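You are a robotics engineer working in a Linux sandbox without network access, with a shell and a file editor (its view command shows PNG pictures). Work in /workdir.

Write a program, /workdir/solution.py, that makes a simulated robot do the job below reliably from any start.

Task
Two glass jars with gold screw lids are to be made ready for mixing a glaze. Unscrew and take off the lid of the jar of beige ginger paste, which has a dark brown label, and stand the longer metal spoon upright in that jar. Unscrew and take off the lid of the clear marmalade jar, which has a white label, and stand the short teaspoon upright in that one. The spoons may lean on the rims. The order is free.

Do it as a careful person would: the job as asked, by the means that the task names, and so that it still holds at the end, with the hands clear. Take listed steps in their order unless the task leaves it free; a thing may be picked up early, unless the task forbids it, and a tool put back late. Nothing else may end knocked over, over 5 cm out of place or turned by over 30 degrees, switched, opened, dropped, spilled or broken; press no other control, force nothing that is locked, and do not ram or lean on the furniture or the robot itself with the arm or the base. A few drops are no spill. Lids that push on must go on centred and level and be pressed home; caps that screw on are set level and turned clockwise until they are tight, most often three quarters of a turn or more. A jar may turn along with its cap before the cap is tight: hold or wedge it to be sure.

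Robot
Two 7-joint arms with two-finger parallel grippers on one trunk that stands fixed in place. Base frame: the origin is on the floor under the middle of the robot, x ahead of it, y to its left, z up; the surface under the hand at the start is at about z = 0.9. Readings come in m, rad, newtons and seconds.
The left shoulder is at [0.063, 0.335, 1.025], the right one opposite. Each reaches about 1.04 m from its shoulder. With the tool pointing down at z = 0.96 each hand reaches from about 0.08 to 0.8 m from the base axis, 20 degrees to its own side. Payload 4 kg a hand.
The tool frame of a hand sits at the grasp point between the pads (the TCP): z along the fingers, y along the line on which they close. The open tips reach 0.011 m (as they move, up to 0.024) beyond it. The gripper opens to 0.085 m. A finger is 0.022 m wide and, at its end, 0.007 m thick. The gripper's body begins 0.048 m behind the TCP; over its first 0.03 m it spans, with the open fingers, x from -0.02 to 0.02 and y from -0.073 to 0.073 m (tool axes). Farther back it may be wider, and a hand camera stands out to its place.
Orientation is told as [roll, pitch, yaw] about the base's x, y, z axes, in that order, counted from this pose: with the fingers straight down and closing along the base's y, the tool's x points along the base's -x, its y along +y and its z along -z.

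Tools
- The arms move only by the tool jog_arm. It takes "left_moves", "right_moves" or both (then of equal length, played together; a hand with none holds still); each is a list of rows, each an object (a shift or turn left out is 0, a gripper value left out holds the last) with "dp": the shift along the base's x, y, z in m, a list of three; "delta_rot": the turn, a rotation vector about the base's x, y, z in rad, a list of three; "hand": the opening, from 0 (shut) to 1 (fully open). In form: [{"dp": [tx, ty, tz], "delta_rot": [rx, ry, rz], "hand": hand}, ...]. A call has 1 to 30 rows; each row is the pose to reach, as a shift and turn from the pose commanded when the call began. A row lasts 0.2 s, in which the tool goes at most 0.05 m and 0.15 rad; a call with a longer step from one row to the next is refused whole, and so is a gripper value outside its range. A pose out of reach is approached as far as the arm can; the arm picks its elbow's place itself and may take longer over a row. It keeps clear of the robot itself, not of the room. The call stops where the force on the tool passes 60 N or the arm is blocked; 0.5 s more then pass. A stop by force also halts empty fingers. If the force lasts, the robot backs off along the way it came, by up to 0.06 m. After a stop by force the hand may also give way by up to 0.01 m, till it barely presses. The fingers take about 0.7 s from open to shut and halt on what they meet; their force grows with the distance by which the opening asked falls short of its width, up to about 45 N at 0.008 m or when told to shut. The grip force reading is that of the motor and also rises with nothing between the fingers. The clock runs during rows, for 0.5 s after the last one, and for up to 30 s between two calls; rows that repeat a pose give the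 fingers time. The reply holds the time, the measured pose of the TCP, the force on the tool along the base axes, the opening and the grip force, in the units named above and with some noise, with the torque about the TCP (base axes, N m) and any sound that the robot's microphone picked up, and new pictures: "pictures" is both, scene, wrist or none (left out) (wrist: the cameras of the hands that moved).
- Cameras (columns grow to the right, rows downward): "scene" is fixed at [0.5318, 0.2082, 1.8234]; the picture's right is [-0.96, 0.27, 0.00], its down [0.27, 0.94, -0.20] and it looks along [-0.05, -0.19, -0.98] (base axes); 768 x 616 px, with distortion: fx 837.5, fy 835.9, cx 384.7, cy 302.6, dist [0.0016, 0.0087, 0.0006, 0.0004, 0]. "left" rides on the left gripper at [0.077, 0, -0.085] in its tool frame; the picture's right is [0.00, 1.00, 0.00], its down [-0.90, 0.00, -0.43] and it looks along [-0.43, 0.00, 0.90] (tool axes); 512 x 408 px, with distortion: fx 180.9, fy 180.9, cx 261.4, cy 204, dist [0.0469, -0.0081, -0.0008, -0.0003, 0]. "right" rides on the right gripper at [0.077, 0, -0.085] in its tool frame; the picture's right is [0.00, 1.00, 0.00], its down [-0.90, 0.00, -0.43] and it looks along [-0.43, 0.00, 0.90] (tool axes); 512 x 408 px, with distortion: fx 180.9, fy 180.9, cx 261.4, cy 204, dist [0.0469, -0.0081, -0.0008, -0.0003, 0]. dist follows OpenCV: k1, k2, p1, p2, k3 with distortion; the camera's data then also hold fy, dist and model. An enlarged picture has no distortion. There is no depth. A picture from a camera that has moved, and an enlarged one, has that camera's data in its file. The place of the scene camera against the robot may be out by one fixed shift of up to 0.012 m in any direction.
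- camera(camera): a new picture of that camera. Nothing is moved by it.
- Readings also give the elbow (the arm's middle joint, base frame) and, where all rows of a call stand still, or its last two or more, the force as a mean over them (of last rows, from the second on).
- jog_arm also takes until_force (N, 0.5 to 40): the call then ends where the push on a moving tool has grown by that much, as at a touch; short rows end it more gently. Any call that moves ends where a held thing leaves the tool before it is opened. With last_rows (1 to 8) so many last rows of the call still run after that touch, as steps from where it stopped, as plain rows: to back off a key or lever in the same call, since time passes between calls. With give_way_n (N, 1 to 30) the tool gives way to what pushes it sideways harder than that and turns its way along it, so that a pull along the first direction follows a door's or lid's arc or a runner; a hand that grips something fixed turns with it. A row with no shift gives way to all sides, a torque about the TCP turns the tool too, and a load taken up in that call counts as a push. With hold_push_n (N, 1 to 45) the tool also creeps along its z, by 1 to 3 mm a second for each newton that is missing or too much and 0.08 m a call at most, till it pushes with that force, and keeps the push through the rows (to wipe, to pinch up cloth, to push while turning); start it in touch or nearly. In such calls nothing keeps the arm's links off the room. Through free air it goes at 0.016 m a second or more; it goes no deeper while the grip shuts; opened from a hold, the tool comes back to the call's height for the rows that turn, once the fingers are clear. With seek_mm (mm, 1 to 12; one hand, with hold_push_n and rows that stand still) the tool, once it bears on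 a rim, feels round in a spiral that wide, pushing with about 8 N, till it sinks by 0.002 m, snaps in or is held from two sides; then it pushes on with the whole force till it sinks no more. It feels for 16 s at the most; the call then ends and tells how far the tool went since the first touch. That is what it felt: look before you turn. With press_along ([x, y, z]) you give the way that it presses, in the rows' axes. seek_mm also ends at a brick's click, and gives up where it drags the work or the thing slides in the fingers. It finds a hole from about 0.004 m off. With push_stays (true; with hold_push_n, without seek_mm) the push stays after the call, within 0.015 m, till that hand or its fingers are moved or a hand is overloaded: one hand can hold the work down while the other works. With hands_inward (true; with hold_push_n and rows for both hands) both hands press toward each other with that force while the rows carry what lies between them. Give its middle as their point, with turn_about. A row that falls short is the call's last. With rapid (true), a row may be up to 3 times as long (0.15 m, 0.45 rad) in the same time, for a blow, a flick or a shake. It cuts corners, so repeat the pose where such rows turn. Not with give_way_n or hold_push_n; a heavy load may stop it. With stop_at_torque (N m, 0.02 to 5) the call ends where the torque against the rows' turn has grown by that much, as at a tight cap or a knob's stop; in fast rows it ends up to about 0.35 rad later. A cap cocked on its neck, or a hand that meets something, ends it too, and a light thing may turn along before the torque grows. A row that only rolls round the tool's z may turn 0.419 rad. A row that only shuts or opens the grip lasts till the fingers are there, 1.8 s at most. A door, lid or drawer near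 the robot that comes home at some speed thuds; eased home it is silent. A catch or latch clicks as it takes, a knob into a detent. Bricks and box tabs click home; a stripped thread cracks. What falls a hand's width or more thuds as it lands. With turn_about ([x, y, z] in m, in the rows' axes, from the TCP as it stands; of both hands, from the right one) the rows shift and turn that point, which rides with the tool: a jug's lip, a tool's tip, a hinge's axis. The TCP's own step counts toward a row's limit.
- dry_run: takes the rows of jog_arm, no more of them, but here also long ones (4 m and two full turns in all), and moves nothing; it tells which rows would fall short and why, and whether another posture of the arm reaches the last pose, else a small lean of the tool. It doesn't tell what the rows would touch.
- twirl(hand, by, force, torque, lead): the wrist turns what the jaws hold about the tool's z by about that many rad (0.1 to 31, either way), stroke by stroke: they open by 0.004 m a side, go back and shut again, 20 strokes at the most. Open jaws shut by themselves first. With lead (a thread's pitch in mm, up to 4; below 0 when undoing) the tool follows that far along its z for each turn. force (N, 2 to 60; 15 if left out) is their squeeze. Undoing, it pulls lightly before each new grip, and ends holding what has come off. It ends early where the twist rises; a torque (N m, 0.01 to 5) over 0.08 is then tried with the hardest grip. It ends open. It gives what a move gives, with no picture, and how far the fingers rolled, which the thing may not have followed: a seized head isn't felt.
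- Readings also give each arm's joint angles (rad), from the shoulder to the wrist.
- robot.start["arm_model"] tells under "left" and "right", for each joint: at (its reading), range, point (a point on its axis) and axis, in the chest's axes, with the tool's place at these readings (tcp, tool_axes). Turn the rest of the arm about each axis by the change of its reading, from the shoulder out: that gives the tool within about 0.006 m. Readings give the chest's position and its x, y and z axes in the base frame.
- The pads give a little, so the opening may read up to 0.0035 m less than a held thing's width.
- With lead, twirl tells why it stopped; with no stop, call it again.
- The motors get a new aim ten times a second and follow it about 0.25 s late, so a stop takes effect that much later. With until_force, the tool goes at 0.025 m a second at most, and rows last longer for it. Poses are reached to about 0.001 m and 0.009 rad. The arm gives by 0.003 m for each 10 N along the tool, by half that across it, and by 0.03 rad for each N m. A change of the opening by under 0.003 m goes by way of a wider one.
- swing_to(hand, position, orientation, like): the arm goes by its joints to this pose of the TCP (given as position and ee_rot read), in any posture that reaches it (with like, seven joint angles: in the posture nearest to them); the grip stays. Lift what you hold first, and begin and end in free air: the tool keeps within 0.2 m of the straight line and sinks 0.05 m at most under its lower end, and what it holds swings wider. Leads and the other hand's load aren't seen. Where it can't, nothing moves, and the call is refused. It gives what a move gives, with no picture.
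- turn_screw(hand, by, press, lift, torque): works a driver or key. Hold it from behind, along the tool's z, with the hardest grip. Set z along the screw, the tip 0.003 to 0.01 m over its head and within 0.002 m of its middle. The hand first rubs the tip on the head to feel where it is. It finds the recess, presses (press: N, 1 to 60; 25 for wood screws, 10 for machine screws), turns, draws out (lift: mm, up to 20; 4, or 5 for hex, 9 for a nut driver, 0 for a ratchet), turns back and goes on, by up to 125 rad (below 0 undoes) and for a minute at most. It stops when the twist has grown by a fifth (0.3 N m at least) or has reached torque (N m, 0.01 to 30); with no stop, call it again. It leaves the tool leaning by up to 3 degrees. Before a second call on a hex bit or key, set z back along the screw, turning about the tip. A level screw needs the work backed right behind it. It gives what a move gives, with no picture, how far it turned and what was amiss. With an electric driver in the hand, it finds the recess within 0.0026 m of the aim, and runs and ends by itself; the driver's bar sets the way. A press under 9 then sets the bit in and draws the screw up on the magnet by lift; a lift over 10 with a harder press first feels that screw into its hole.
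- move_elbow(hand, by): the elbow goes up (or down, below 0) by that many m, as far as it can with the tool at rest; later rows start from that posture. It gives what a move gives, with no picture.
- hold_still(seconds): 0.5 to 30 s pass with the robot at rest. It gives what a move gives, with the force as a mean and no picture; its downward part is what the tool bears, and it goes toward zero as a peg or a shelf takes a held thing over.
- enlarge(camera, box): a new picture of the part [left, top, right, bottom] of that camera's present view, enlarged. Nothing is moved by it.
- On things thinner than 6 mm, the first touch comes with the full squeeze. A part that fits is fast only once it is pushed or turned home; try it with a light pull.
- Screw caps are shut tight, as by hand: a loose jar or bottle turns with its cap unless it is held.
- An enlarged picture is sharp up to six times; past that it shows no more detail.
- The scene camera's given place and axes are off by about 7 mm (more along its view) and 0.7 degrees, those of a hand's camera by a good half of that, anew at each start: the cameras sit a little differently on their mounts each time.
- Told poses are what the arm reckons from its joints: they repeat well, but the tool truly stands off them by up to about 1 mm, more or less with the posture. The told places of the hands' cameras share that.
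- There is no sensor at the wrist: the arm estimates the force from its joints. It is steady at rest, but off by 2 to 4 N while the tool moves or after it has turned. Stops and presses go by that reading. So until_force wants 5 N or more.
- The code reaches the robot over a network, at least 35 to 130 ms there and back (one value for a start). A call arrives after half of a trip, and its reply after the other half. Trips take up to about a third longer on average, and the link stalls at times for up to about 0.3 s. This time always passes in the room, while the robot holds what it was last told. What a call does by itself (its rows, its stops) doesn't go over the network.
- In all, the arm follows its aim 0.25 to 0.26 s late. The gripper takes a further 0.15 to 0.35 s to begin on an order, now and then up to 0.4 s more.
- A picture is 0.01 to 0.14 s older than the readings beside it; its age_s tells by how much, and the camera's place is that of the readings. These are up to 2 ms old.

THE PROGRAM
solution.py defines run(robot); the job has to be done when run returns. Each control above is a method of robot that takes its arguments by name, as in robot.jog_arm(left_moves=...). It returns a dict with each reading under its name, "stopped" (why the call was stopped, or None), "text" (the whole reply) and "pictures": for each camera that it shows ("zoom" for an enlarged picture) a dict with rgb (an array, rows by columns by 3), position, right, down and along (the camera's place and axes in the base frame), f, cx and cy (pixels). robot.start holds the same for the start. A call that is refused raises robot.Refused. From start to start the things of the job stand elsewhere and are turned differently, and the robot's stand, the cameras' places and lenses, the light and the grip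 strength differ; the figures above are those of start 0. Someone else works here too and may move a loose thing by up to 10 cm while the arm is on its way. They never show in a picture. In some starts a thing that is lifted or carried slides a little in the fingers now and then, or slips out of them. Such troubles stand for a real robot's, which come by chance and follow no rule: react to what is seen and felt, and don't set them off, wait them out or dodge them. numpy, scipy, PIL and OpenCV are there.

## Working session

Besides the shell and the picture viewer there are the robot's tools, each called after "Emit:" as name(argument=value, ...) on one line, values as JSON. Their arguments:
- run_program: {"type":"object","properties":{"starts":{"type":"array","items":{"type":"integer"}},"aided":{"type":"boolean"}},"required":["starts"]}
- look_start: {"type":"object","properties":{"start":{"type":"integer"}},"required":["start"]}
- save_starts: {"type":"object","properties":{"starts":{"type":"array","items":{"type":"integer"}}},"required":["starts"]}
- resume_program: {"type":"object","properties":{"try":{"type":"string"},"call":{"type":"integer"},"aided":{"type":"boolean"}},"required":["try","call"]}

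Start 0 reads:
time: 0.0
left_position: [0.3549, 0.1248, 1.1951]
left_ee_rot: [0.0, 0.0, 0.0]
left_ft_force: [0.0, 0.0, 0.0]
left_torque: [0.0, 0.0, 0.0]
left_finger_gap: 0.0852
left_gripper_force: 0.1
left_joint angles: [0.576, 0.124, -0.033, 1.248, 0.003, 1.772, 2.532]
left_elbow: [0.1061, 0.3062, 1.442]
right_position: [0.4056, -0.2168, 1.1645]
right_ee_rot: [0.002, -0.002, -0.002]
right_ft_force: [0.0, 0.0, 0.0]
right_torque: [0.0, 0.0, 0.0]
right_finger_gap: 0.0852
right_gripper_force: 0.2
right_joint angles: [-0.506, 0.255, -1.101, 1.326, 0.227, 1.693, 2.588]
right_elbow: [0.1431, -0.3859, 1.433]
chest position: [-0.0, -0.0, 1.0249]
chest axes: [[1.0, -0.0002, 0.0], [0.0002, 1.0, 0.0], [0.0, 0.0, 1.0]]
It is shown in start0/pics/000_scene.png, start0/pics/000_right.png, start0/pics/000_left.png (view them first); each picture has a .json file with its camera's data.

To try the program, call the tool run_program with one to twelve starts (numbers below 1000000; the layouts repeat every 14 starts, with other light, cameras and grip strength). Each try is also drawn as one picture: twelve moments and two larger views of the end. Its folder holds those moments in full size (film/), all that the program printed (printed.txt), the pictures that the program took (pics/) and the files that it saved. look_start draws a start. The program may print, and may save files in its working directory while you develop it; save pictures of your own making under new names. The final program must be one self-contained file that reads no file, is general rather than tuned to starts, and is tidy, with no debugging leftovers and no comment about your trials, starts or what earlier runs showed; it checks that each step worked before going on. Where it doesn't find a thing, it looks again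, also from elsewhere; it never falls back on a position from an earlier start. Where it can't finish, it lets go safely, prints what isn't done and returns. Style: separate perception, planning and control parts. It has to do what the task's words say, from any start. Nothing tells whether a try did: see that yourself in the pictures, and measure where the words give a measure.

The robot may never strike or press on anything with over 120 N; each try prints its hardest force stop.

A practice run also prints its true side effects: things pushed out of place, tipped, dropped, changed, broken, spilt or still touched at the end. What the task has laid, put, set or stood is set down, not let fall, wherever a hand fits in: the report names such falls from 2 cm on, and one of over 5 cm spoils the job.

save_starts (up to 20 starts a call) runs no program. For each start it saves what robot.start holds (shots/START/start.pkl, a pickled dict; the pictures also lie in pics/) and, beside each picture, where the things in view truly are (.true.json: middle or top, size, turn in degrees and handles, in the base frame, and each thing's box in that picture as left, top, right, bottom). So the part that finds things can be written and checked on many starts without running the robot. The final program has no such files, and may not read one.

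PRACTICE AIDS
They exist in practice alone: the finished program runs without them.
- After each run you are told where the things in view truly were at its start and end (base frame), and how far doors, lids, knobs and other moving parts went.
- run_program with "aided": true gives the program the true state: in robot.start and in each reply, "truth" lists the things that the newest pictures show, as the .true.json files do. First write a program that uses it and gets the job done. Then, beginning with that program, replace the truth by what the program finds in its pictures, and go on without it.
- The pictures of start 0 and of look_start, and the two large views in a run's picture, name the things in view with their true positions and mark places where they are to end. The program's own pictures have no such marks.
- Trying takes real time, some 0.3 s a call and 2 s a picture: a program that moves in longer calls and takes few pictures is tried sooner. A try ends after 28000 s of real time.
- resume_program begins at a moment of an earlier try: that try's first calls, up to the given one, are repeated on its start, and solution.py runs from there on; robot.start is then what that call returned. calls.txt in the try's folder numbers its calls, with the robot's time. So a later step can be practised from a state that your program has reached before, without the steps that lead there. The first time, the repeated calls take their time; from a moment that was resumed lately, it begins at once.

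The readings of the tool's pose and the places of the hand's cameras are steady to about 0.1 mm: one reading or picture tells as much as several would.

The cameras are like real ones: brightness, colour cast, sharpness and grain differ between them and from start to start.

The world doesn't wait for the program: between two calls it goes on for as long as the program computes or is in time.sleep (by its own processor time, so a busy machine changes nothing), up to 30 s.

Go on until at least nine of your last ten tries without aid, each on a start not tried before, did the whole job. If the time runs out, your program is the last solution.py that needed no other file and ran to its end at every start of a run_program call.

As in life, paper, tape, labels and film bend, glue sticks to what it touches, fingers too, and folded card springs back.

```bash
cd /workdir; ls -laR . | head -50; cat start0/pics/*.json; nproc; free -g; python3 -V; pip list 2>/dev/null | head -60
```

```text
.:
total 16
drwxr-xr-x  4 agent agent 4096 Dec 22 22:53 .
drwxr-xr-x 22 root  root  4096 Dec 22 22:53 ..
drwxr-xr-x  2 agent agent 4096 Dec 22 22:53 pics
drwxr-xr-x  3 agent agent 4096 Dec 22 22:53 start0

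./pics:
total 8
drwxr-xr-x 2 agent agent 4096 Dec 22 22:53 .
drwxr-xr-x 4 agent agent 4096 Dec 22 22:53 ..

./start0:
total 12
drwxr-xr-x 3 agent agent 4096 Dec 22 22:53 .
drwxr-xr-x 4 agent agent 4096 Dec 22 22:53 ..
drwxr-xr-x 2 agent agent 4096 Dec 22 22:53 pics

./start0/pics:
total 1304
drwxr-xr-x 2 agent agent   4096 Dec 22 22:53 .
drwxr-xr-x 3 agent agent   4096 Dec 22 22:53 ..
-rw-r--r-- 1 agent agent    277 Jan  1  1970 000_left.json
-rw-r--r-- 1 agent agent 316093 Jan  1  1970 000_left.png
-rw-r--r-- 1 agent agent    277 Jan  1  1970 000_right.json
-rw-r--r-- 1 agent agent 318495 Jan  1  1970 000_right.png
-rw-r--r-- 1 agent agent    275 Jan  1  1970 000_scene.json
-rw-r--r-- 1 agent agent 671979 Jan  1  1970 000_scene.png
{"position": [0.2777, 0.1242, 1.2799], "right": [0.0006, 1.0, -0.0006], "down": [0.9032, -0.0002, 0.4292], "along": [0.4292, -0.0007, -0.9032], "f": 180.9, "cx": 261.4, "cy": 204.0, "fy": 180.9, "dist": [0.0469, -0.0081, -0.0008, -0.0003, 0], "model": "radial", "age_s": 0.033}{"position": [0.3308, -0.2171, 1.2485], "right": [0.0014, 1.0, 0.0004], "down": [0.9028, -0.0015, 0.4301], "along": [0.4301, -0.0002, -0.9028], "f": 180.9, "cx": 261.4, "cy": 204.0, "fy": 180.9, "dist": [0.0469, -0.0081, -0.0008, -0.0003, 0], "model": "radial", "age_s": 0.049}{"position": [0.5318, 0.2082, 1.8234], "right": [-0.9618, 0.2738, 0.0], "down": [0.2685, 0.9432, -0.1954], "along": [-0.0535, -0.1879, -0.9807], "f": 837.5, "cx": 384.7, "cy": 302.6, "fy": 835.9, "dist": [0.0016, 0.0087, 0.0006, 0.0004, 0], "model": "radial", "age_s": 0.037}2
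               total        used        free      shared  buff/cache   available
Mem:               3           0           3           0           0           3
Swap:              0           0           0
Python 3.13.15
```

View /workdir/start0/pics/000_scene.png

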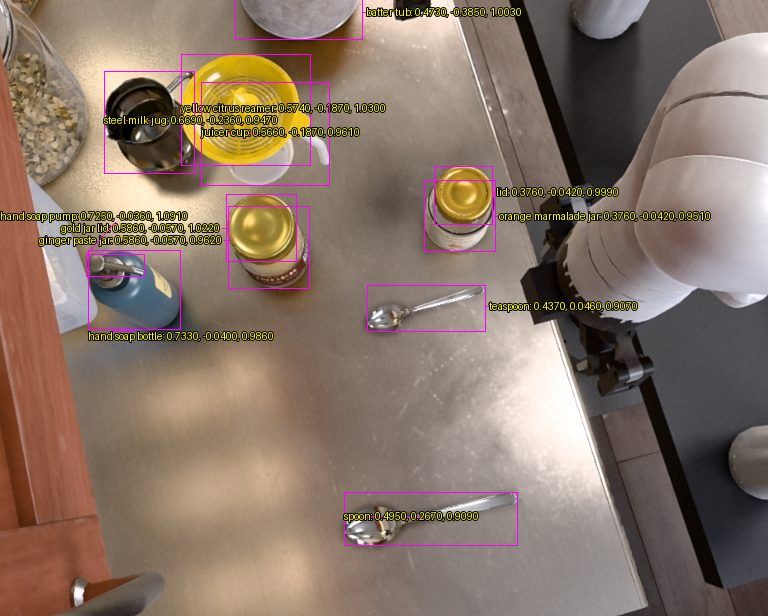

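View /workdir/start0/pics/000_right.png

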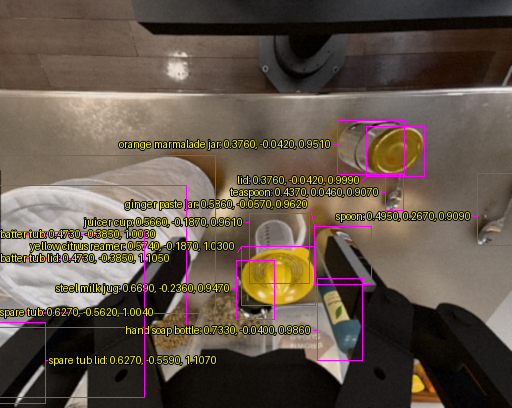

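View /workdir/start0/pics/000_left.png

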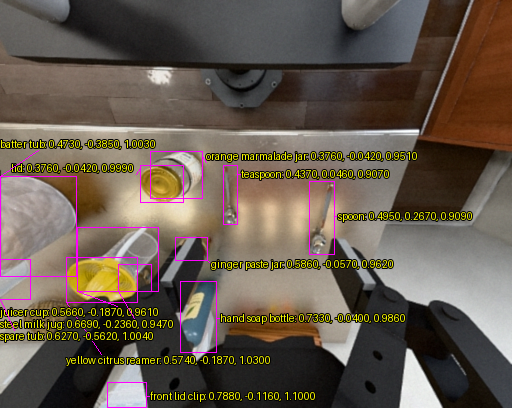

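Emit:
save_starts(starts=[0,1,2,3,4,5,6,7,8,9,10,11,12,13,14,15,16,17,18,19])

```text
shots/0: start.pkl, pics/000_scene.true.json, pics/000_right.true.json, pics/000_left.true.json
shots/1: start.pkl, pics/000_scene.true.json, pics/000_right.true.json, pics/000_left.true.json
shots/2: start.pkl, pics/000_scene.true.json, pics/000_right.true.json, pics/000_left.true.json
shots/3: start.pkl, pics/000_scene.true.json, pics/000_right.true.json, pics/000_left.true.json
shots/4: start.pkl, pics/000_scene.true.json, pics/000_right.true.json, pics/000_left.true.json
shots/5: start.pkl, pics/000_scene.true.json, pics/000_right.true.json, pics/000_left.true.json
shots/6: start.pkl, pics/000_scene.true.json, pics/000_right.true.json, pics/000_left.true.json
shots/7: start.pkl, pics/000_scene.true.json, pics/000_right.true.json, pics/000_left.true.json
shots/8: start.pkl, pics/000_scene.true.json, pics/000_right.true.json, pics/000_left.true.json
shots/9: start.pkl, pics/000_scene.true.json, pics/000_right.true.json, pics/000_left.true.json
shots/10: start.pkl, pics/000_scene.true.json, pics/000_right.true.json, pics/000_left.true.json
shots/11: start.pkl, pics/000_scene.true.json, pics/000_right.true.json, pics/000_left.true.json
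shots/12: start.pkl, pics/000_scene.true.json, pics/000_right.true.json, pics/000_left.true.json
shots/13: start.pkl, pics/000_scene.true.json, pics/000_right.true.json, pics/000_left.true.json
shots/14: start.pkl, pics/000_scene.true.json, pics/000_right.true.json, pics/000_left.true.json
shots/15: start.pkl, pics/000_scene.true.json, pics/000_right.true.json, pics/000_left.true.json
shots/16: start.pkl, pics/000_scene.true.json, pics/000_right.true.json, pics/000_left.true.json
shots/17: start.pkl, pics/000_scene.true.json, pics/000_right.true.json, pics/000_left.true.json
shots/18: start.pkl, pics/000_scene.true.json, pics/000_right.true.json, pics/000_left.true.json
shots/19: start.pkl, pics/000_scene.true.json, pics/000_right.true.json, pics/000_left.true.json
```

```bash
cd /workdir; ls -R shots/0; cat shots/0/pics/000_scene.true.json; python3 -c "
import pickle,pprint
s=pickle.load(open('shots/0/start.pkl','rb'))
for k,v in s.items():
    if k=='pictures':
        for c,p in v.items(): print(c,{a:(b if a!='rgb' else b.shape) for a,b in p.items()})
    else: print(k, ':', v)
"; python3 -c "
import cv2,scipy,numpy,PIL;print(cv2.__version__,scipy.__version__,numpy.__version__,PIL.__version__)"; python3 -c "import torch"; python3 -c "import sklearn";python3 -c "import matplotlib"; which gcc g++ cc
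```

```text
shots/0:
pics
start.pkl

shots/0/pics:
000_left.json
000_left.png
000_left.true.json
000_right.json
000_right.png
000_right.true.json
000_scene.json
000_scene.png
000_scene.true.json
{"time_s": 0.0, "things": [{"name": "ginger paste jar", "centre": [0.586, -0.057, 0.962], "size": [0.075, 0.075, 0.125], "yaw": 157.0, "tilt": 0, "foot_top_z": [0.9, 1.025], "box": [228, 206, 309, 288]}, {"name": "spoon", "centre": [0.495, 0.267, 0.909], "size": [0.189, 0.039, 0.018], "yaw": -5.0, "tilt": 0, "foot_top_z": [0.9, 0.918], "handles": [[0.469, 0.269, 0.908]], "box": [344, 492, 517, 545]}, {"name": "orange marmalade jar", "centre": [0.376, -0.042, 0.951], "size": [0.072, 0.072, 0.103], "yaw": 160.0, "tilt": 0, "foot_top_z": [0.9, 1.003], "box": [424, 180, 495, 251]}, {"name": "teaspoon", "centre": [0.437, 0.046, 0.907], "size": [0.14, 0.029, 0.014], "yaw": 2.0, "tilt": 0, "foot_top_z": [0.9, 0.914], "handles": [[0.418, 0.045, 0.907]], "box": [367, 285, 485, 331]}, {"name": "batter tub lid", "centre": [0.473, -0.385, 1.105], "size": [0.18, 0.18, 0.007], "yaw": -90.0, "tilt": 0, "foot_top_z": [1.102, 1.108]}, {"name": "yellow citrus reamer", "centre": [0.574, -0.187, 1.03], "size": [0.123, 0.128, 0.05], "yaw": -90.0, "tilt": 0, "foot_top_z": [1.004, 1.055], "box": [181, 54, 310, 165]}, {"name": "lid", "centre": [0.376, -0.042, 0.999], "size": [0.061, 0.061, 0.014], "yaw": 160.0, "tilt": 0, "foot_top_z": [0.992, 1.006], "box": [434, 166, 492, 224]}, {"name": "batter tub", "centre": [0.473, -0.385, 1.003], "size": [0.203, 0.173, 0.206], "yaw": -90.0, "tilt": 0, "foot_top_z": [0.9, 1.106], "box": [235, -14, 362, 39]}, {"name": "juicer cup", "centre": [0.566, -0.187, 0.961], "size": [0.121, 0.14, 0.121], "yaw": -90.0, "tilt": 0, "foot_top_z": [0.9, 1.021], "box": [201, 82,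 329, 185]}, {"name": "gold jar lid", "centre": [0.586, -0.057, 1.022], "size": [0.069, 0.069, 0.011], "yaw": 157.0, "tilt": 0, "foot_top_z": [1.017, 1.028], "box": [226, 194, 296, 261]}, {"name": "steel milk jug", "centre": [0.669, -0.236, 0.947], "size": [0.12, 0.089, 0.094], "yaw": -150.0, "tilt": 0, "foot_top_z": [0.9, 0.994], "box": [104, 71, 194, 173]}, {"name": "hand soap pump", "centre": [0.725, -0.036, 1.091], "moves": "slides", "axis": [0.0, 0.0, -1.0], "now": -0.0, "shut_open": [0.0, 0.012], "box": [86, 254, 144, 276]}, {"name": "front lid clip", "centre": [0.788, -0.116, 1.1], "handles": [[0.787, -0.116, 1.087]], "moves": "turns", "axis": [-0.12, 0.99, 0.0], "pivot": [0.787, -0.116, 1.116], "now": 0.0, "shut_open": [0.0, 110.0]}, {"name": "spare tub lid", "centre": [0.627, -0.559, 1.107], "size": [0.201, 0.195, 0.007], "yaw": -90.0, "tilt": 0, "foot_top_z": [1.104, 1.11]}, {"name": "hand soap bottle", "centre": [0.733, -0.04, 0.986], "size": [0.058, 0.058, 0.171], "yaw": -65.0, "tilt": 0, "foot_top_z": [0.9, 1.071], "box": [88, 250, 180, 329]}, {"name": "spare tub", "centre": [0.627, -0.562, 1.004], "size": [0.188, 0.218, 0.208], "yaw": -90.0, "tilt": 0, "foot_top_z": [0.9, 1.108]}]}stopped : None
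text : time: 0.0
left_position: [0.3549, 0.1248, 1.1951]
left_ee_rot: [0.0, 0.0, 0.0]
left_ft_force: [0.0, 0.0, 0.0]
left_torque: [0.0, 0.0, 0.0]
left_finger_gap: 0.0852
left_gripper_force: 0.1
left_joint angles: [0.576, 0.124, -0.033, 1.248, 0.003, 1.772, 2.532]
left_elbow: [0.1061, 0.3062, 1.442]
right_position: [0.4056, -0.2168, 1.1645]
right_ee_rot: [0.002, -0.002, -0.002]
right_ft_force: [0.0, 0.0, 0.0]
right_torque: [0.0, 0.0, 0.0]
right_finger_gap: 0.0852
right_gripper_force: 0.2
right_joint angles: [-0.506, 0.255, -1.101, 1.326, 0.227, 1.693, 2.588]
right_elbow: [0.1431, -0.3859, 1.433]
chest position: [-0.0, -0.0, 1.0249]
chest axes: [[1.0, -0.0002, 0.0], [0.0002, 1.0, 0.0], [0.0, 0.0, 1.0]]
time : 0.0
left_position : [0.3549, 0.1248, 1.1951]
left_ee_rot : [0.0, 0.0, 0.0]
left_ft_force : [0.0, 0.0, 0.0]
left_torque : [0.0, 0.0, 0.0]
left_finger_gap : 0.0852
left_gripper_force : 0.1
left_joint angles : [0.576, 0.124, -0.033, 1.248, 0.003, 1.772, 2.532]
left_elbow : [0.1061, 0.3062, 1.442]
right_position : [0.4056, -0.2168, 1.1645]
right_ee_rot : [0.002, -0.002, -0.002]
right_ft_force : [0.0, 0.0, 0.0]
right_torque : [0.0, 0.0, 0.0]
right_finger_gap : 0.0852
right_gripper_force : 0.2
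right_joint angles : [-0.506, 0.255, -1.101, 1.326, 0.227, 1.693, 2.588]
right_elbow : [0.1431, -0.3859, 1.433]
chest position : [-0.0, -0.0, 1.0249]
chest axes : [[1.0, -0.0002, 0.0], [0.0002, 1.0, 0.0], [0.0, 0.0, 1.0]]
scene {'position': array([0.5318, 0.2082, 1.8234]), 'right': array([-0.9618,  0.2738,  0.    ]), 'down': array([ 0.2685,  0.9432, -0.1954]), 'along': array([-0.0535, -0.1879, -0.9807]), 'f': 837.5, 'cx': 384.7, 'cy': 302.6, 'fy': 835.9, 'dist': array([0.0016, 0.0087, 0.0006, 0.0004, 0.    ]), 'model': 'radial', 'age_s': 0.037, 'rgb': (616, 768, 3)}
right {'position': array([ 0.3308, -0.2171,  1.2485]), 'right': array([1.4e-03, 1.0e+00, 4.0e-04]), 'down': array([ 0.9028, -0.0015,  0.4301]), 'along': array([ 4.301e-01, -2.000e-04, -9.028e-01]), 'f': 180.9, 'cx': 261.4, 'cy': 204.0, 'fy': 180.9, 'dist': array([ 0.0469, -0.0081, -0.0008, -0.0003,  0.    ]), 'model': 'radial', 'age_s': 0.049, 'rgb': (408, 512, 3)}
left {'position': array([0.2777, 0.1242, 1.2799]), 'right': array([ 6.e-04,  1.e+00, -6.e-04]), 'down': array([ 9.032e-01, -2.000e-04,  4.292e-01]), 'along': array([ 4.292e-01, -7.000e-04, -9.032e-01]), 'f': 180.9, 'cx': 261.4, 'cy': 204.0, 'fy': 180.9, 'dist': array([ 0.0469, -0.0081, -0.0008, -0.0003,  0.    ]), 'model': 'radial', 'age_s': 0.033, 'rgb': (408, 512, 3)}
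arm_model : {'left': {'at': [0.57666, 0.12339, -0.03299, 1.24791, 0.00436, 1.77081, 2.53265], 'range': [[-3.05433, 3.05433], [-2.19911, 2.19911], [-3.05433, 3.05433], [0.03491, 2.53073], [-3.05433, 3.05433], [-2.04204, 2.04204], [-3.05433, 3.05433]], 'point': [[0.06, 0.33, -0.1284], [0.0629, 0.3345, 0.0], [0.0881, 0.3257, 0.2088], [0.1061, 0.3064, 0.4176], [0.2701, 0.1844, 0.459], [0.3552, 0.1249, 0.48], [0.3551, 0.1248, 0.3125]], 'axis': [[0.0, 0.0, -1.0], [0.5452, 0.8383, 0.0], [0.1031, -0.0671, 0.9924], [0.5724, 0.82, -0.0041], [0.8041, -0.5603, 0.1984], [0.5717, 0.8205, 0.0002], [-0.0002, 0.0003, -1.0]], 'slides': [False, False, False, False, False, False, False], 'tcp': [0.355, 0.1248, 0.1705], 'tool_axes': [[-1.0, -0.0003, 0.0002], [-0.0003, 1.0, 0.0003], [-0.0002, 0.0003, -1.0]]}, 'right': {'at': [-0.50615, 0.25429, -1.10095, 1.32662, 0.22759, 1.69332, 2.58797], 'range': [[-3.05433, 3.05433], [-2.19911, 2.19911], [-3.05433, 3.05433], [0.03491, 2.53073], [-3.05433, 3.05433], [-2.04204, 2.04204], [-3.05433, 3.05433]], 'point': [[0.06, -0.33, -0.1284], [0.0574, -0.3347, 0.0], [0.1006, -0.3659, 0.2036], [0.1435, -0.3864, 0.4087], [0.3161, -0.2726, 0.4358], [0.4054, -0.2172, 0.4489], [0.4055, -0.2169, 0.2814]], 'axis': [[0.0, 0.0, 1.0], [0.4848, 0.8746, 0.0], [-0.22, 0.1219, -0.9678], [-0.5354, 0.8143, 0.2243], [-0.8445, -0.5212, -0.1235], [-0.5252, 0.851, 0.0004], [-0.0009, -0.001, 1.0]], 'slides': [False, False, False, False, False, False, False], 'tcp': [0.4056, -0.2167, 0.1394], 'tool_axes': [[-1.0, 0.0007, -0.0009], [0.0007, 1.0, 0.001], [0.0009, 0.001, -1.0]]}}
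4.12.0 1.16.1 2.3.5 12.3.0Traceback (most recent call last):
  File "<string>", line 1, in <module>
    import torch
ModuleNotFoundError: No module named 'torch'
Traceback (most recent call last):
  File "<string>", line 1, in <module>
    import sklearn
ModuleNotFoundError: No module named 'sklearn'
Traceback (most recent call last):
  File "<string>", line 1, in <module>
    import matplotlib
ModuleNotFoundError: No module named 'matplotlib'
which: no gcc in (/usr/local/sbin:/usr/local/bin:/usr/sbin:/usr/bin:/sbin:/bin)
which: no g++ in (/usr/local/sbin:/usr/local/bin:/usr/sbin:/usr/bin:/sbin:/bin)
which: no cc in (/usr/local/sbin:/usr/local/bin:/usr/sbin:/usr/bin:/sbin:/bin)
```

```bash
cd /workdir; mkdir -p dev; cat > dev/mont.py <<'E'
import pickle,cv2,numpy as np,sys
def L(i): return pickle.load(open(f'/workdir/shots/{i}/start.pkl','rb'))
for k,grp in enumerate([range(0,4),range(4,8),range(8,12),range(12,16)]):
    ims=[]
    for i in grp:
        im=L(i)['pictures']['scene']['rgb'][...,::-1].copy()
        cv2.putText(im,str(i),(5,30),0,1,(0,0,255),2); ims.append(im)
    cv2.imwrite(f'/workdir/dev/m{k}.png',np.vstack([np.hstack(ims[:2]),np.hstack(ims[2:])]))
E
python3 dev/mont.py; python3 - <<'E'
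import json,pickle,numpy as np
for i in range(20):
    s=pickle.load(open(f'/workdir/shots/{i}/start.pkl','rb'))
    th={}
    for c in ['scene','left','right']:
        for t in json.load(open(f'/workdir/shots/{i}/pics/000_{c}.true.json'))['things']: th.setdefault(t['name'],t)
    p=s['pictures']['scene']
    print(i,'cam',p['position'],p['along'],p['f'],p['rgb'].shape,'L',s['left_position'],'R',s['right_position'],s['chest position'], s['pictures']['left']['f'],s['pictures']['left']['rgb'].shape)
    for n in ['ginger paste jar','gold jar lid','orange marmalade jar','lid','spoon','teaspoon']:
        t=th.get(n)
        print('    ',n,t and (t['centre'],t['size'],t['yaw'],t['foot_top_z']))
    print('    others',[n for n in th if n not in ['ginger paste jar','gold jar lid','orange marmalade jar','lid','spoon','teaspoon']])
E
```

```text
0 cam [0.5318 0.2082 1.8234] [-0.0535 -0.1879 -0.9807] 837.5 (616, 768, 3) L [0.3549, 0.1248, 1.1951] R [0.4056, -0.2168, 1.1645] [-0.0, -0.0, 1.0249] 180.9 (408, 512, 3)
     ginger paste jar ([0.586, -0.057, 0.962], [0.075, 0.075, 0.125], 157.0, [0.9, 1.025])
     gold jar lid ([0.586, -0.057, 1.022], [0.069, 0.069, 0.011], 157.0, [1.017, 1.028])
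     orange marmalade jar ([0.376, -0.042, 0.951], [0.072, 0.072, 0.103], 160.0, [0.9, 1.003])
     lid ([0.376, -0.042, 0.999], [0.061, 0.061, 0.014], 160.0, [0.992, 1.006])
     spoon ([0.495, 0.267, 0.909], [0.189, 0.039, 0.018], -5.0, [0.9, 0.918])
     teaspoon ([0.437, 0.046, 0.907], [0.14, 0.029, 0.014], 2.0, [0.9, 0.914])
    others ['batter tub lid', 'yellow citrus reamer', 'batter tub', 'juicer cup', 'steel milk jug', 'hand soap pump', 'front lid clip', 'spare tub lid', 'hand soap bottle', 'spare tub']
1 cam [0.3208 0.0092 1.8648] [ 0.2041  0.0044 -0.9789] 554.1 (616, 768, 3) L [0.345, 0.1497, 1.179] R [0.3934, -0.2379, 1.135] [-0.0, -0.0, 1.0248] 180.9 (408, 512, 3)
     ginger paste jar ([0.744, -0.103, 0.962], [0.075, 0.075, 0.125], -70.0, [0.9, 1.025])
     gold jar lid ([0.744, -0.103, 1.022], [0.069, 0.069, 0.011], -70.0, [1.017, 1.028])
     orange marmalade jar ([0.422, -0.082, 0.951], [0.072, 0.072, 0.103], 33.0, [0.9, 1.003])
     lid ([0.422, -0.082, 0.999], [0.061, 0.061, 0.014], 32.0, [0.992, 1.006])
     spoon ([0.55, 0.153, 0.909], [0.189, 0.039, 0.018], 178.0, [0.9, 0.918])
     teaspoon ([0.568, 0.024, 0.907], [0.14, 0.029, 0.014], -21.0, [0.9, 0.914])
    others ['batter tub lid', 'batter tub', 'yellow citrus reamer', 'juicer cup', 'steel milk jug', 'spare tub lid', 'hand soap pump']
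2 cam [0.336  0.1137 1.8929] [ 0.1129 -0.1671 -0.9795] 548.4 (616, 768, 3) L [0.3694, 0.0694, 1.1343] R [0.3772, -0.2629, 1.1799] [-0.0001, 0.0001, 1.0247] 180.9 (408, 512, 3)
     ginger paste jar ([0.744, -0.153, 0.962], [0.075, 0.075, 0.125], -70.0, [0.9, 1.025])
     gold jar lid ([0.744, -0.153, 1.022], [0.069, 0.069, 0.011], -70.0, [1.017, 1.028])
     orange marmalade jar ([0.433, -0.218, 0.951], [0.072, 0.072, 0.103], 129.0, [0.9, 1.003])
     lid ([0.433, -0.218, 0.999], [0.061, 0.061, 0.014], 129.0, [0.992, 1.006])
     spoon ([0.406, 0.197, 0.909], [0.189, 0.039, 0.018], -110.0, [0.9, 0.918])
     teaspoon ([0.536, -0.071, 0.907], [0.14, 0.029, 0.014], 29.0, [0.9, 0.914])
    others ['jam jar', 'batter tub lid', 'batter tub', 'yellow citrus reamer', 'juicer cup', 'steel milk jug', 'hand soap pump']
3 cam [ 0.3283 -0.1574  1.8956] [ 0.0804  0.0981 -0.9919] 658.3 (616, 768, 3) L [0.3719, 0.0572, 1.1871] R [0.3833, -0.254, 1.1684] [-0.0002, -0.0001, 1.0248] 180.9 (408, 512, 3)
     ginger paste jar ([0.694, -0.103, 0.962], [0.075, 0.075, 0.125], -70.0, [0.9, 1.025])
     gold jar lid ([0.694, -0.103, 1.022], [0.069, 0.069, 0.011], -70.0, [1.017, 1.028])
     orange marmalade jar ([0.329, -0.215, 0.951], [0.072, 0.072, 0.103], 83.0, [0.9, 1.003])
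     lid ([0.329, -0.215, 0.999], [0.061, 0.061, 0.014], 83.0, [0.992, 1.006])
     spoon ([0.712, 0.122, 0.909], [0.189, 0.039, 0.018], 81.0, [0.9, 0.918])
     teaspoon ([0.563, -0.004, 0.907], [0.14, 0.029, 0.014], -16.0, [0.9, 0.914])
    others ['ginger jar', 'jam jar', 'batter tub lid', 'batter tub', 'yellow citrus reamer', 'juicer cup', 'steel milk jug', 'hand soap pump', 'spare tub lid', 'spare tub']
4 cam [-0.0934 -0.563   1.9464] [ 0.4978  0.4153 -0.7614] 837.5 (616, 768, 3) L [0.37, 0.0687, 1.1348] R [0.3182, -0.1997, 1.1978] [0.0001, 0.0001, 1.0249] 180.9 (408, 512, 3)
     ginger paste jar ([0.644, -0.153, 0.962], [0.075, 0.075, 0.125], -70.0, [0.9, 1.025])
     gold jar lid ([0.644, -0.153, 1.022], [0.069, 0.069, 0.011], -70.0, [1.017, 1.028])
     orange marmalade jar ([0.393, -0.177, 0.951], [0.072, 0.072, 0.103], -85.0, [0.9, 1.003])
     lid ([0.393, -0.177, 0.999], [0.061, 0.061, 0.014], -85.0, [0.992, 1.006])
     spoon ([0.486, 0.121, 0.909], [0.189, 0.039, 0.018], 98.0, [0.9, 0.918])
     teaspoon ([0.443, -0.071, 0.907], [0.14, 0.029, 0.014], 23.0, [0.9, 0.914])
    others ['ginger jar', 'jam jar', 'batter tub lid', 'yellow citrus reamer', 'juicer cup', 'batter tub', 'hand soap pump', 'hand soap bottle', 'steel milk jug', 'front lid clip']
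5 cam [0.4856 0.1326 1.8334] [-0.0888 -0.1501 -0.9847] 659.5 (616, 768, 3) L [0.3562, 0.121, 1.1582] R [0.3534, -0.1295, 1.2205] [-0.0002, -0.0001, 1.0249] 180.9 (408, 512, 3)
     ginger paste jar ([0.542, -0.012, 0.962], [0.075, 0.075, 0.125], -166.0, [0.9, 1.025])
     gold jar lid ([0.542, -0.012, 1.022], [0.069, 0.069, 0.011], -166.0, [1.017, 1.028])
     orange marmalade jar ([0.4, -0.106, 0.951], [0.072, 0.072, 0.103], 48.0, [0.9, 1.003])
     lid ([0.4, -0.106, 0.999], [0.061, 0.061, 0.014], 48.0, [0.992, 1.006])
     spoon ([0.587, 0.201, 0.909], [0.189, 0.039, 0.018], 112.0, [0.9, 0.918])
     teaspoon ([0.454, 0.204, 0.907], [0.14, 0.029, 0.014], 55.0, [0.9, 0.914])
    others ['jam jar', 'batter tub lid', 'yellow citrus reamer', 'juicer cup', 'batter tub', 'hand soap pump', 'steel milk jug', 'hand soap bottle']
6 cam [0.4549 0.1136 1.9246] [-0.069  -0.0706 -0.9951] 504.0 (616, 768, 3) L [0.3558, 0.1239, 1.2195] R [0.3919, -0.2408, 1.1858] [-0.0, 0.0001, 1.0249] 180.9 (408, 512, 3)
     ginger paste jar ([0.673, 0.009, 0.962], [0.075, 0.075, 0.125], 105.0, [0.9, 1.025])
     gold jar lid ([0.673, 0.009, 1.022], [0.069, 0.069, 0.011], 105.0, [1.017, 1.028])
     orange marmalade jar ([0.346, -0.189, 0.951], [0.072, 0.072, 0.103], 30.0, [0.9, 1.003])
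     lid ([0.346, -0.189, 0.999], [0.061, 0.061, 0.014], 30.0, [0.992, 1.006])
     spoon ([0.498, 0.28, 0.909], [0.189, 0.039, 0.018], 113.0, [0.9, 0.918])
     teaspoon ([0.353, -0.002, 0.907], [0.14, 0.029, 0.014], 126.0, [0.9, 0.914])
    others ['ginger jar', 'jam jar', 'batter tub lid', 'yellow citrus reamer', 'batter tub', 'juicer cup', 'hand soap pump', 'steel milk jug', 'front lid clip', 'hand soap bottle']
7 cam [0.5655 0.0349 1.8762] [-0.1337 -0.0504 -0.9897] 616.6 (616, 768, 3) L [0.365, 0.0912, 1.1358] R [0.3181, -0.2022, 1.2225] [0.0001, -0.0, 1.0248] 180.9 (408, 512, 3)
     ginger paste jar ([0.658, -0.061, 0.962], [0.075, 0.075, 0.125], 60.0, [0.9, 1.025])
     gold jar lid ([0.658, -0.061, 1.022], [0.069, 0.069, 0.011], 60.0, [1.017, 1.028])
     orange marmalade jar ([0.459, -0.174, 0.951], [0.072, 0.072, 0.103], 72.0, [0.9, 1.003])
     lid ([0.459, -0.174, 0.999], [0.061, 0.061, 0.014], 72.0, [0.992, 1.006])
     spoon ([0.717, 0.102, 0.909], [0.189, 0.039, 0.018], -154.0, [0.9, 0.918])
     teaspoon ([0.539, 0.22, 0.907], [0.14, 0.029, 0.014], -169.0, [0.9, 0.914])
    others ['ginger jar', 'jam jar', 'batter tub lid', 'batter tub', 'yellow citrus reamer', 'juicer cup', 'hand soap pump']
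8 cam [0.5334 0.0861 1.8773] [-0.0891 -0.178  -0.98  ] 602.1 (616, 768, 3) L [0.3655, 0.0887, 1.1361] R [0.405, -0.2179, 1.136] [-0.0001, -0.0001, 1.0247] 180.9 (408, 512, 3)
     ginger paste jar ([0.661, -0.023, 0.962], [0.075, 0.075, 0.125], -16.0, [0.9, 1.025])
     gold jar lid ([0.661, -0.023, 1.022], [0.069, 0.069, 0.011], -16.0, [1.017, 1.028])
     orange marmalade jar ([0.381, -0.188, 0.951], [0.072, 0.072, 0.103], 106.0, [0.9, 1.003])
     lid ([0.381, -0.188, 0.999], [0.061, 0.061, 0.014], 106.0, [0.992, 1.006])
     spoon ([0.56, 0.195, 0.909], [0.189, 0.039, 0.018], -86.0, [0.9, 0.918])
     teaspoon ([0.681, 0.144, 0.907], [0.14, 0.029, 0.014], -75.0, [0.9, 0.914])
    others ['ginger jar', 'jam jar', 'batter tub lid', 'batter tub', 'yellow citrus reamer', 'juicer cup', 'steel milk jug', 'hand soap pump', 'spare tub lid', 'front lid clip']
9 cam [ 0.2361 -0.2761  2.1464] [ 0.1699  0.1977 -0.9654] 837.5 (616, 768, 3) L [0.3691, 0.0732, 1.1359] R [0.3936, -0.2389, 1.1362] [-0.0001, 0.0, 1.0249] 180.9 (408, 512, 3)
     ginger paste jar ([0.624, -0.104, 0.962], [0.075, 0.075, 0.125], 114.0, [0.9, 1.025])
     gold jar lid ([0.624, -0.104, 1.022], [0.069, 0.069, 0.011], 114.0, [1.017, 1.028])
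     orange marmalade jar ([0.419, -0.099, 0.951], [0.072, 0.072, 0.103], 69.0, [0.9, 1.003])
     lid ([0.419, -0.099, 0.999], [0.061, 0.061, 0.014], 69.0, [0.992, 1.006])
     spoon ([0.412, 0.002, 0.909], [0.189, 0.039, 0.018], -179.0, [0.9, 0.918])
     teaspoon ([0.329, 0.137, 0.907], [0.14, 0.029, 0.014], -64.0, [0.9, 0.914])
    others ['ginger jar', 'batter tub lid', 'yellow citrus reamer', 'juicer cup', 'batter tub', 'steel milk jug', 'hand soap pump', 'front lid clip', 'hand soap bottle', 'spare tub lid']
10 cam [0.463  0.1823 1.9278] [ 0.0035 -0.1571 -0.9876] 655.9 (616, 768, 3) L [0.3971, 0.2312, 1.1603] R [0.346, -0.1478, 1.21] [0.0001, 0.0002, 1.0248] 180.9 (408, 512, 3)
     ginger paste jar ([0.809, 0.107, 0.962], [0.075, 0.075, 0.125], -152.0, [0.9, 1.025])
     gold jar lid None
     orange marmalade jar ([0.421, -0.122, 0.951], [0.072, 0.072, 0.103], -1.0, [0.9, 1.003])
     lid ([0.421, -0.122, 0.999], [0.061, 0.061, 0.014], -1.0, [0.992, 1.006])
     spoon ([0.665, 0.225, 0.909], [0.189, 0.039, 0.018], 78.0, [0.9, 0.918])
     teaspoon ([0.583, -0.048, 0.907], [0.14, 0.029, 0.014], 4.0, [0.9, 0.914])
    others ['ginger jar', 'jam jar', 'batter tub lid', 'yellow citrus reamer', 'batter tub', 'juicer cup']
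11 cam [ 0.0901 -0.9106  1.4688] [ 0.3468  0.8587 -0.3773] 837.5 (616, 768, 3) L [0.3472, 0.1445, 1.1747] R [0.4319, -0.1592, 1.1364] [0.0, -0.0, 1.0246] 180.9 (408, 512, 3)
     ginger paste jar ([0.627, 0.02, 0.962], [0.075, 0.075, 0.125], 114.0, [0.9, 1.025])
     gold jar lid ([0.627, 0.02, 1.022], [0.069, 0.069, 0.011], 114.0, [1.017, 1.028])
     orange marmalade jar ([0.478, -0.148, 0.951], [0.072, 0.072, 0.103], -20.0, [0.9, 1.003])
     lid ([0.478, -0.148, 0.999], [0.061, 0.061, 0.014], -20.0, [0.992, 1.006])
     spoon ([0.555, 0.286, 0.909], [0.189, 0.039, 0.018], 112.0, [0.9, 0.918])
     teaspoon ([0.429, 0.218, 0.907], [0.14, 0.029, 0.014], 48.0, [0.9, 0.914])
    others ['ginger jar', 'jam jar', 'batter tub lid', 'yellow citrus reamer', 'batter tub', 'juicer cup', 'steel milk jug', 'hand soap pump', 'front lid clip', 'hand soap bottle']
12 cam [ 0.4183 -1.0752  2.0511] [ 0.0467  0.7419 -0.6688] 837.5 (616, 768, 3) L [0.3885, 0.2463, 1.1814] R [0.3479, -0.1436, 1.1943] [0.0002, 0.0001, 1.0249] 180.9 (408, 512, 3)
     ginger paste jar ([0.653, 0.048, 0.962], [0.075, 0.075, 0.125], 39.0, [0.9, 1.025])
     gold jar lid ([0.653, 0.048, 1.022], [0.069, 0.069, 0.011], 39.0, [1.017, 1.028])
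     orange marmalade jar ([0.535, -0.02, 0.951], [0.072, 0.072, 0.103], -61.0, [0.9, 1.003])
     lid ([0.535, -0.02, 0.999], [0.061, 0.061, 0.014], -61.0, [0.992, 1.006])
     spoon ([0.431, 0.231, 0.909], [0.189, 0.039, 0.018], 156.0, [0.9, 0.918])
     teaspoon ([0.321, -0.031, 0.907], [0.14, 0.029, 0.014], 97.0, [0.9, 0.914])
    others ['jam jar', 'yellow citrus reamer', 'batter tub lid', 'juicer cup', 'batter tub', 'hand soap pump', 'steel milk jug', 'hand soap bottle']
13 cam [-0.1377 -0.9425  1.3835] [ 0.5143  0.8079 -0.2877] 837.5 (616, 768, 3) L [0.3708, 0.0622, 1.1361] R [0.3868, -0.2492, 1.1362] [0.0, -0.0, 1.025] 180.9 (408, 512, 3)
     ginger paste jar ([0.669, -0.018, 0.962], [0.075, 0.075, 0.125], -154.0, [0.9, 1.025])
     gold jar lid ([0.669, -0.018, 1.022], [0.069, 0.069, 0.011], -154.0, [1.017, 1.028])
     orange marmalade jar ([0.396, -0.213, 0.951], [0.072, 0.072, 0.103], -81.0, [0.9, 1.003])
     lid ([0.396, -0.213, 0.999], [0.061, 0.061, 0.014], -82.0, [0.992, 1.006])
     spoon ([0.507, 0.151, 0.909], [0.189, 0.039, 0.018], -22.0, [0.9, 0.918])
     teaspoon ([0.45, 0.007, 0.907], [0.14, 0.029, 0.014], -52.0, [0.9, 0.914])
    others ['ginger jar', 'jam jar', 'batter tub lid', 'batter tub', 'yellow citrus reamer', 'juicer cup', 'steel milk jug', 'hand soap pump', 'spare tub lid', 'spare tub']
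14 cam [0.5283 0.2133 1.8436] [-0.1149 -0.2379 -0.9645] 748.1 (616, 768, 3) L [0.3394, 0.1609, 1.1869] R [0.3537, -0.1287, 1.1779] [0.0001, 0.0, 1.0246] 180.9 (408, 512, 3)
     ginger paste jar ([0.586, -0.057, 0.962], [0.075, 0.075, 0.125], 157.0, [0.9, 1.025])
     gold jar lid ([0.586, -0.057, 1.022], [0.069, 0.069, 0.011], 157.0, [1.017, 1.028])
     orange marmalade jar ([0.376, -0.042, 0.951], [0.072, 0.072, 0.103], 160.0, [0.9, 1.003])
     lid ([0.376, -0.042, 0.999], [0.061, 0.061, 0.014], 160.0, [0.992, 1.006])
     spoon ([0.495, 0.267, 0.909], [0.189, 0.039, 0.018], -5.0, [0.9, 0.918])
     teaspoon ([0.437, 0.046, 0.907], [0.14, 0.029, 0.014], 2.0, [0.9, 0.914])
    others ['yellow citrus reamer', 'batter tub lid', 'juicer cup', 'batter tub', 'hand soap pump', 'steel milk jug', 'hand soap bottle', 'front lid clip']
15 cam [0.4076 0.0659 1.8754] [ 0.0656 -0.1568 -0.9854] 805.4 (616, 768, 3) L [0.3645, 0.0902, 1.1359] R [0.4009, -0.2265, 1.1348] [0.0002, -0.0, 1.0248] 180.9 (408, 512, 3)
     ginger paste jar ([0.744, -0.103, 0.962], [0.075, 0.075, 0.125], -70.0, [0.9, 1.025])
     gold jar lid ([0.744, -0.103, 1.022], [0.069, 0.069, 0.011], -70.0, [1.017, 1.028])
     orange marmalade jar ([0.422, -0.082, 0.951], [0.072, 0.072, 0.103], 32.0, [0.9, 1.003])
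     lid ([0.422, -0.082, 0.999], [0.061, 0.061, 0.014], 32.0, [0.992, 1.006])
     spoon ([0.55, 0.153, 0.909], [0.189, 0.039, 0.018], 178.0, [0.9, 0.918])
     teaspoon ([0.568, 0.024, 0.907], [0.14, 0.029, 0.014], -21.0, [0.9, 0.914])
    others ['ginger jar', 'batter tub lid', 'batter tub', 'yellow citrus reamer', 'juicer cup', 'steel milk jug', 'hand soap pump', 'spare tub lid']
16 cam [ 0.5258 -0.2833  1.8564] [-0.0749  0.2775 -0.9578] 743.1 (616, 768, 3) L [0.3702, 0.0666, 1.1349] R [0.3535, -0.2937, 1.1942] [0.0, 0.0001, 1.0248] 180.9 (408, 512, 3)
     ginger paste jar ([0.744, -0.153, 0.962], [0.075, 0.075, 0.125], -70.0, [0.9, 1.025])
     gold jar lid ([0.744, -0.153, 1.022], [0.069, 0.069, 0.011], -70.0, [1.017, 1.028])
     orange marmalade jar ([0.433, -0.218, 0.951], [0.072, 0.072, 0.103], 129.0, [0.9, 1.003])
     lid ([0.433, -0.218, 0.999], [0.061, 0.061, 0.014], 129.0, [0.992, 1.006])
     spoon ([0.406, 0.197, 0.909], [0.189, 0.039, 0.018], -111.0, [0.9, 0.918])
     teaspoon ([0.536, -0.071, 0.907], [0.14, 0.029, 0.014], 28.0, [0.9, 0.914])
    others ['ginger jar', 'jam jar', 'batter tub lid', 'batter tub', 'yellow citrus reamer', 'juicer cup', 'hand soap pump']
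17 cam [ 0.2501 -0.2617  1.8722] [ 0.1936  0.1831 -0.9638] 666.9 (616, 768, 3) L [0.3671, 0.0827, 1.1352] R [0.3612, -0.2848, 1.159] [0.0001, 0.0, 1.0248] 180.9 (408, 512, 3)
     ginger paste jar ([0.694, -0.103, 0.962], [0.075, 0.075, 0.125], -70.0, [0.9, 1.025])
     gold jar lid ([0.694, -0.103, 1.022], [0.069, 0.069, 0.011], -70.0, [1.017, 1.028])
     orange marmalade jar ([0.329, -0.215, 0.951], [0.072, 0.072, 0.103], 83.0, [0.9, 1.003])
     lid ([0.329, -0.215, 0.999], [0.061, 0.061, 0.014], 83.0, [0.992, 1.006])
     spoon ([0.712, 0.122, 0.909], [0.189, 0.039, 0.018], 80.0, [0.9, 0.918])
     teaspoon ([0.563, -0.004, 0.907], [0.14, 0.029, 0.014], -16.0, [0.9, 0.914])
    others ['ginger jar', 'jam jar', 'batter tub lid', 'batter tub', 'yellow citrus reamer', 'juicer cup', 'hand soap pump', 'spare tub lid', 'steel milk jug', 'spare tub']
18 cam [ 0.0501 -0.6523  1.3853] [ 0.6063  0.6806 -0.4113] 837.5 (616, 768, 3) L [0.3728, 0.0471, 1.2351] R [0.3693, -0.274, 1.1674] [-0.0001, 0.0001, 1.0249] 180.9 (408, 512, 3)
     ginger paste jar ([0.644, -0.153, 0.962], [0.075, 0.075, 0.125], -70.0, [0.9, 1.025])
     gold jar lid ([0.644, -0.153, 1.022], [0.069, 0.069, 0.011], -70.0, [1.017, 1.028])
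     orange marmalade jar ([0.393, -0.177, 0.951], [0.072, 0.072, 0.103], -85.0, [0.9, 1.003])
     lid ([0.393, -0.177, 0.999], [0.061, 0.061, 0.014], -85.0, [0.992, 1.006])
     spoon ([0.486, 0.121, 0.909], [0.189, 0.039, 0.018], 98.0, [0.9, 0.918])
     teaspoon ([0.443, -0.071, 0.907], [0.14, 0.029, 0.014], 23.0, [0.9, 0.914])
    others ['ginger jar', 'jam jar', 'batter tub lid', 'yellow citrus reamer', 'batter tub', 'juicer cup', 'steel milk jug', 'hand soap pump', 'front lid clip', 'spare tub lid']
19 cam [0.4949 0.1757 1.8274] [-0.0958 -0.2115 -0.9727] 633.9 (616, 768, 3) L [0.4029, 0.2219, 1.1359] R [0.4363, -0.1455, 1.1364] [0.0, 0.0001, 1.0249] 180.9 (408, 512, 3)
     ginger paste jar ([0.542, -0.012, 0.962], [0.075, 0.075, 0.125], -166.0, [0.9, 1.025])
     gold jar lid ([0.542, -0.012, 1.022], [0.069, 0.069, 0.011], -166.0, [1.017, 1.028])
     orange marmalade jar ([0.4, -0.106, 0.951], [0.072, 0.072, 0.103], 48.0, [0.9, 1.003])
     lid ([0.4, -0.106, 0.999], [0.061, 0.061, 0.014], 48.0, [0.992, 1.006])
     spoon ([0.587, 0.201, 0.909], [0.189, 0.039, 0.018], 112.0, [0.9, 0.918])
     teaspoon ([0.454, 0.204, 0.907], [0.14, 0.029, 0.014], 55.0, [0.9, 0.914])
    others ['ginger jar', 'jam jar', 'yellow citrus reamer', 'juicer cup', 'batter tub lid', 'batter tub', 'hand soap pump', 'steel milk jug', 'hand soap bottle', 'front lid clip']
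```

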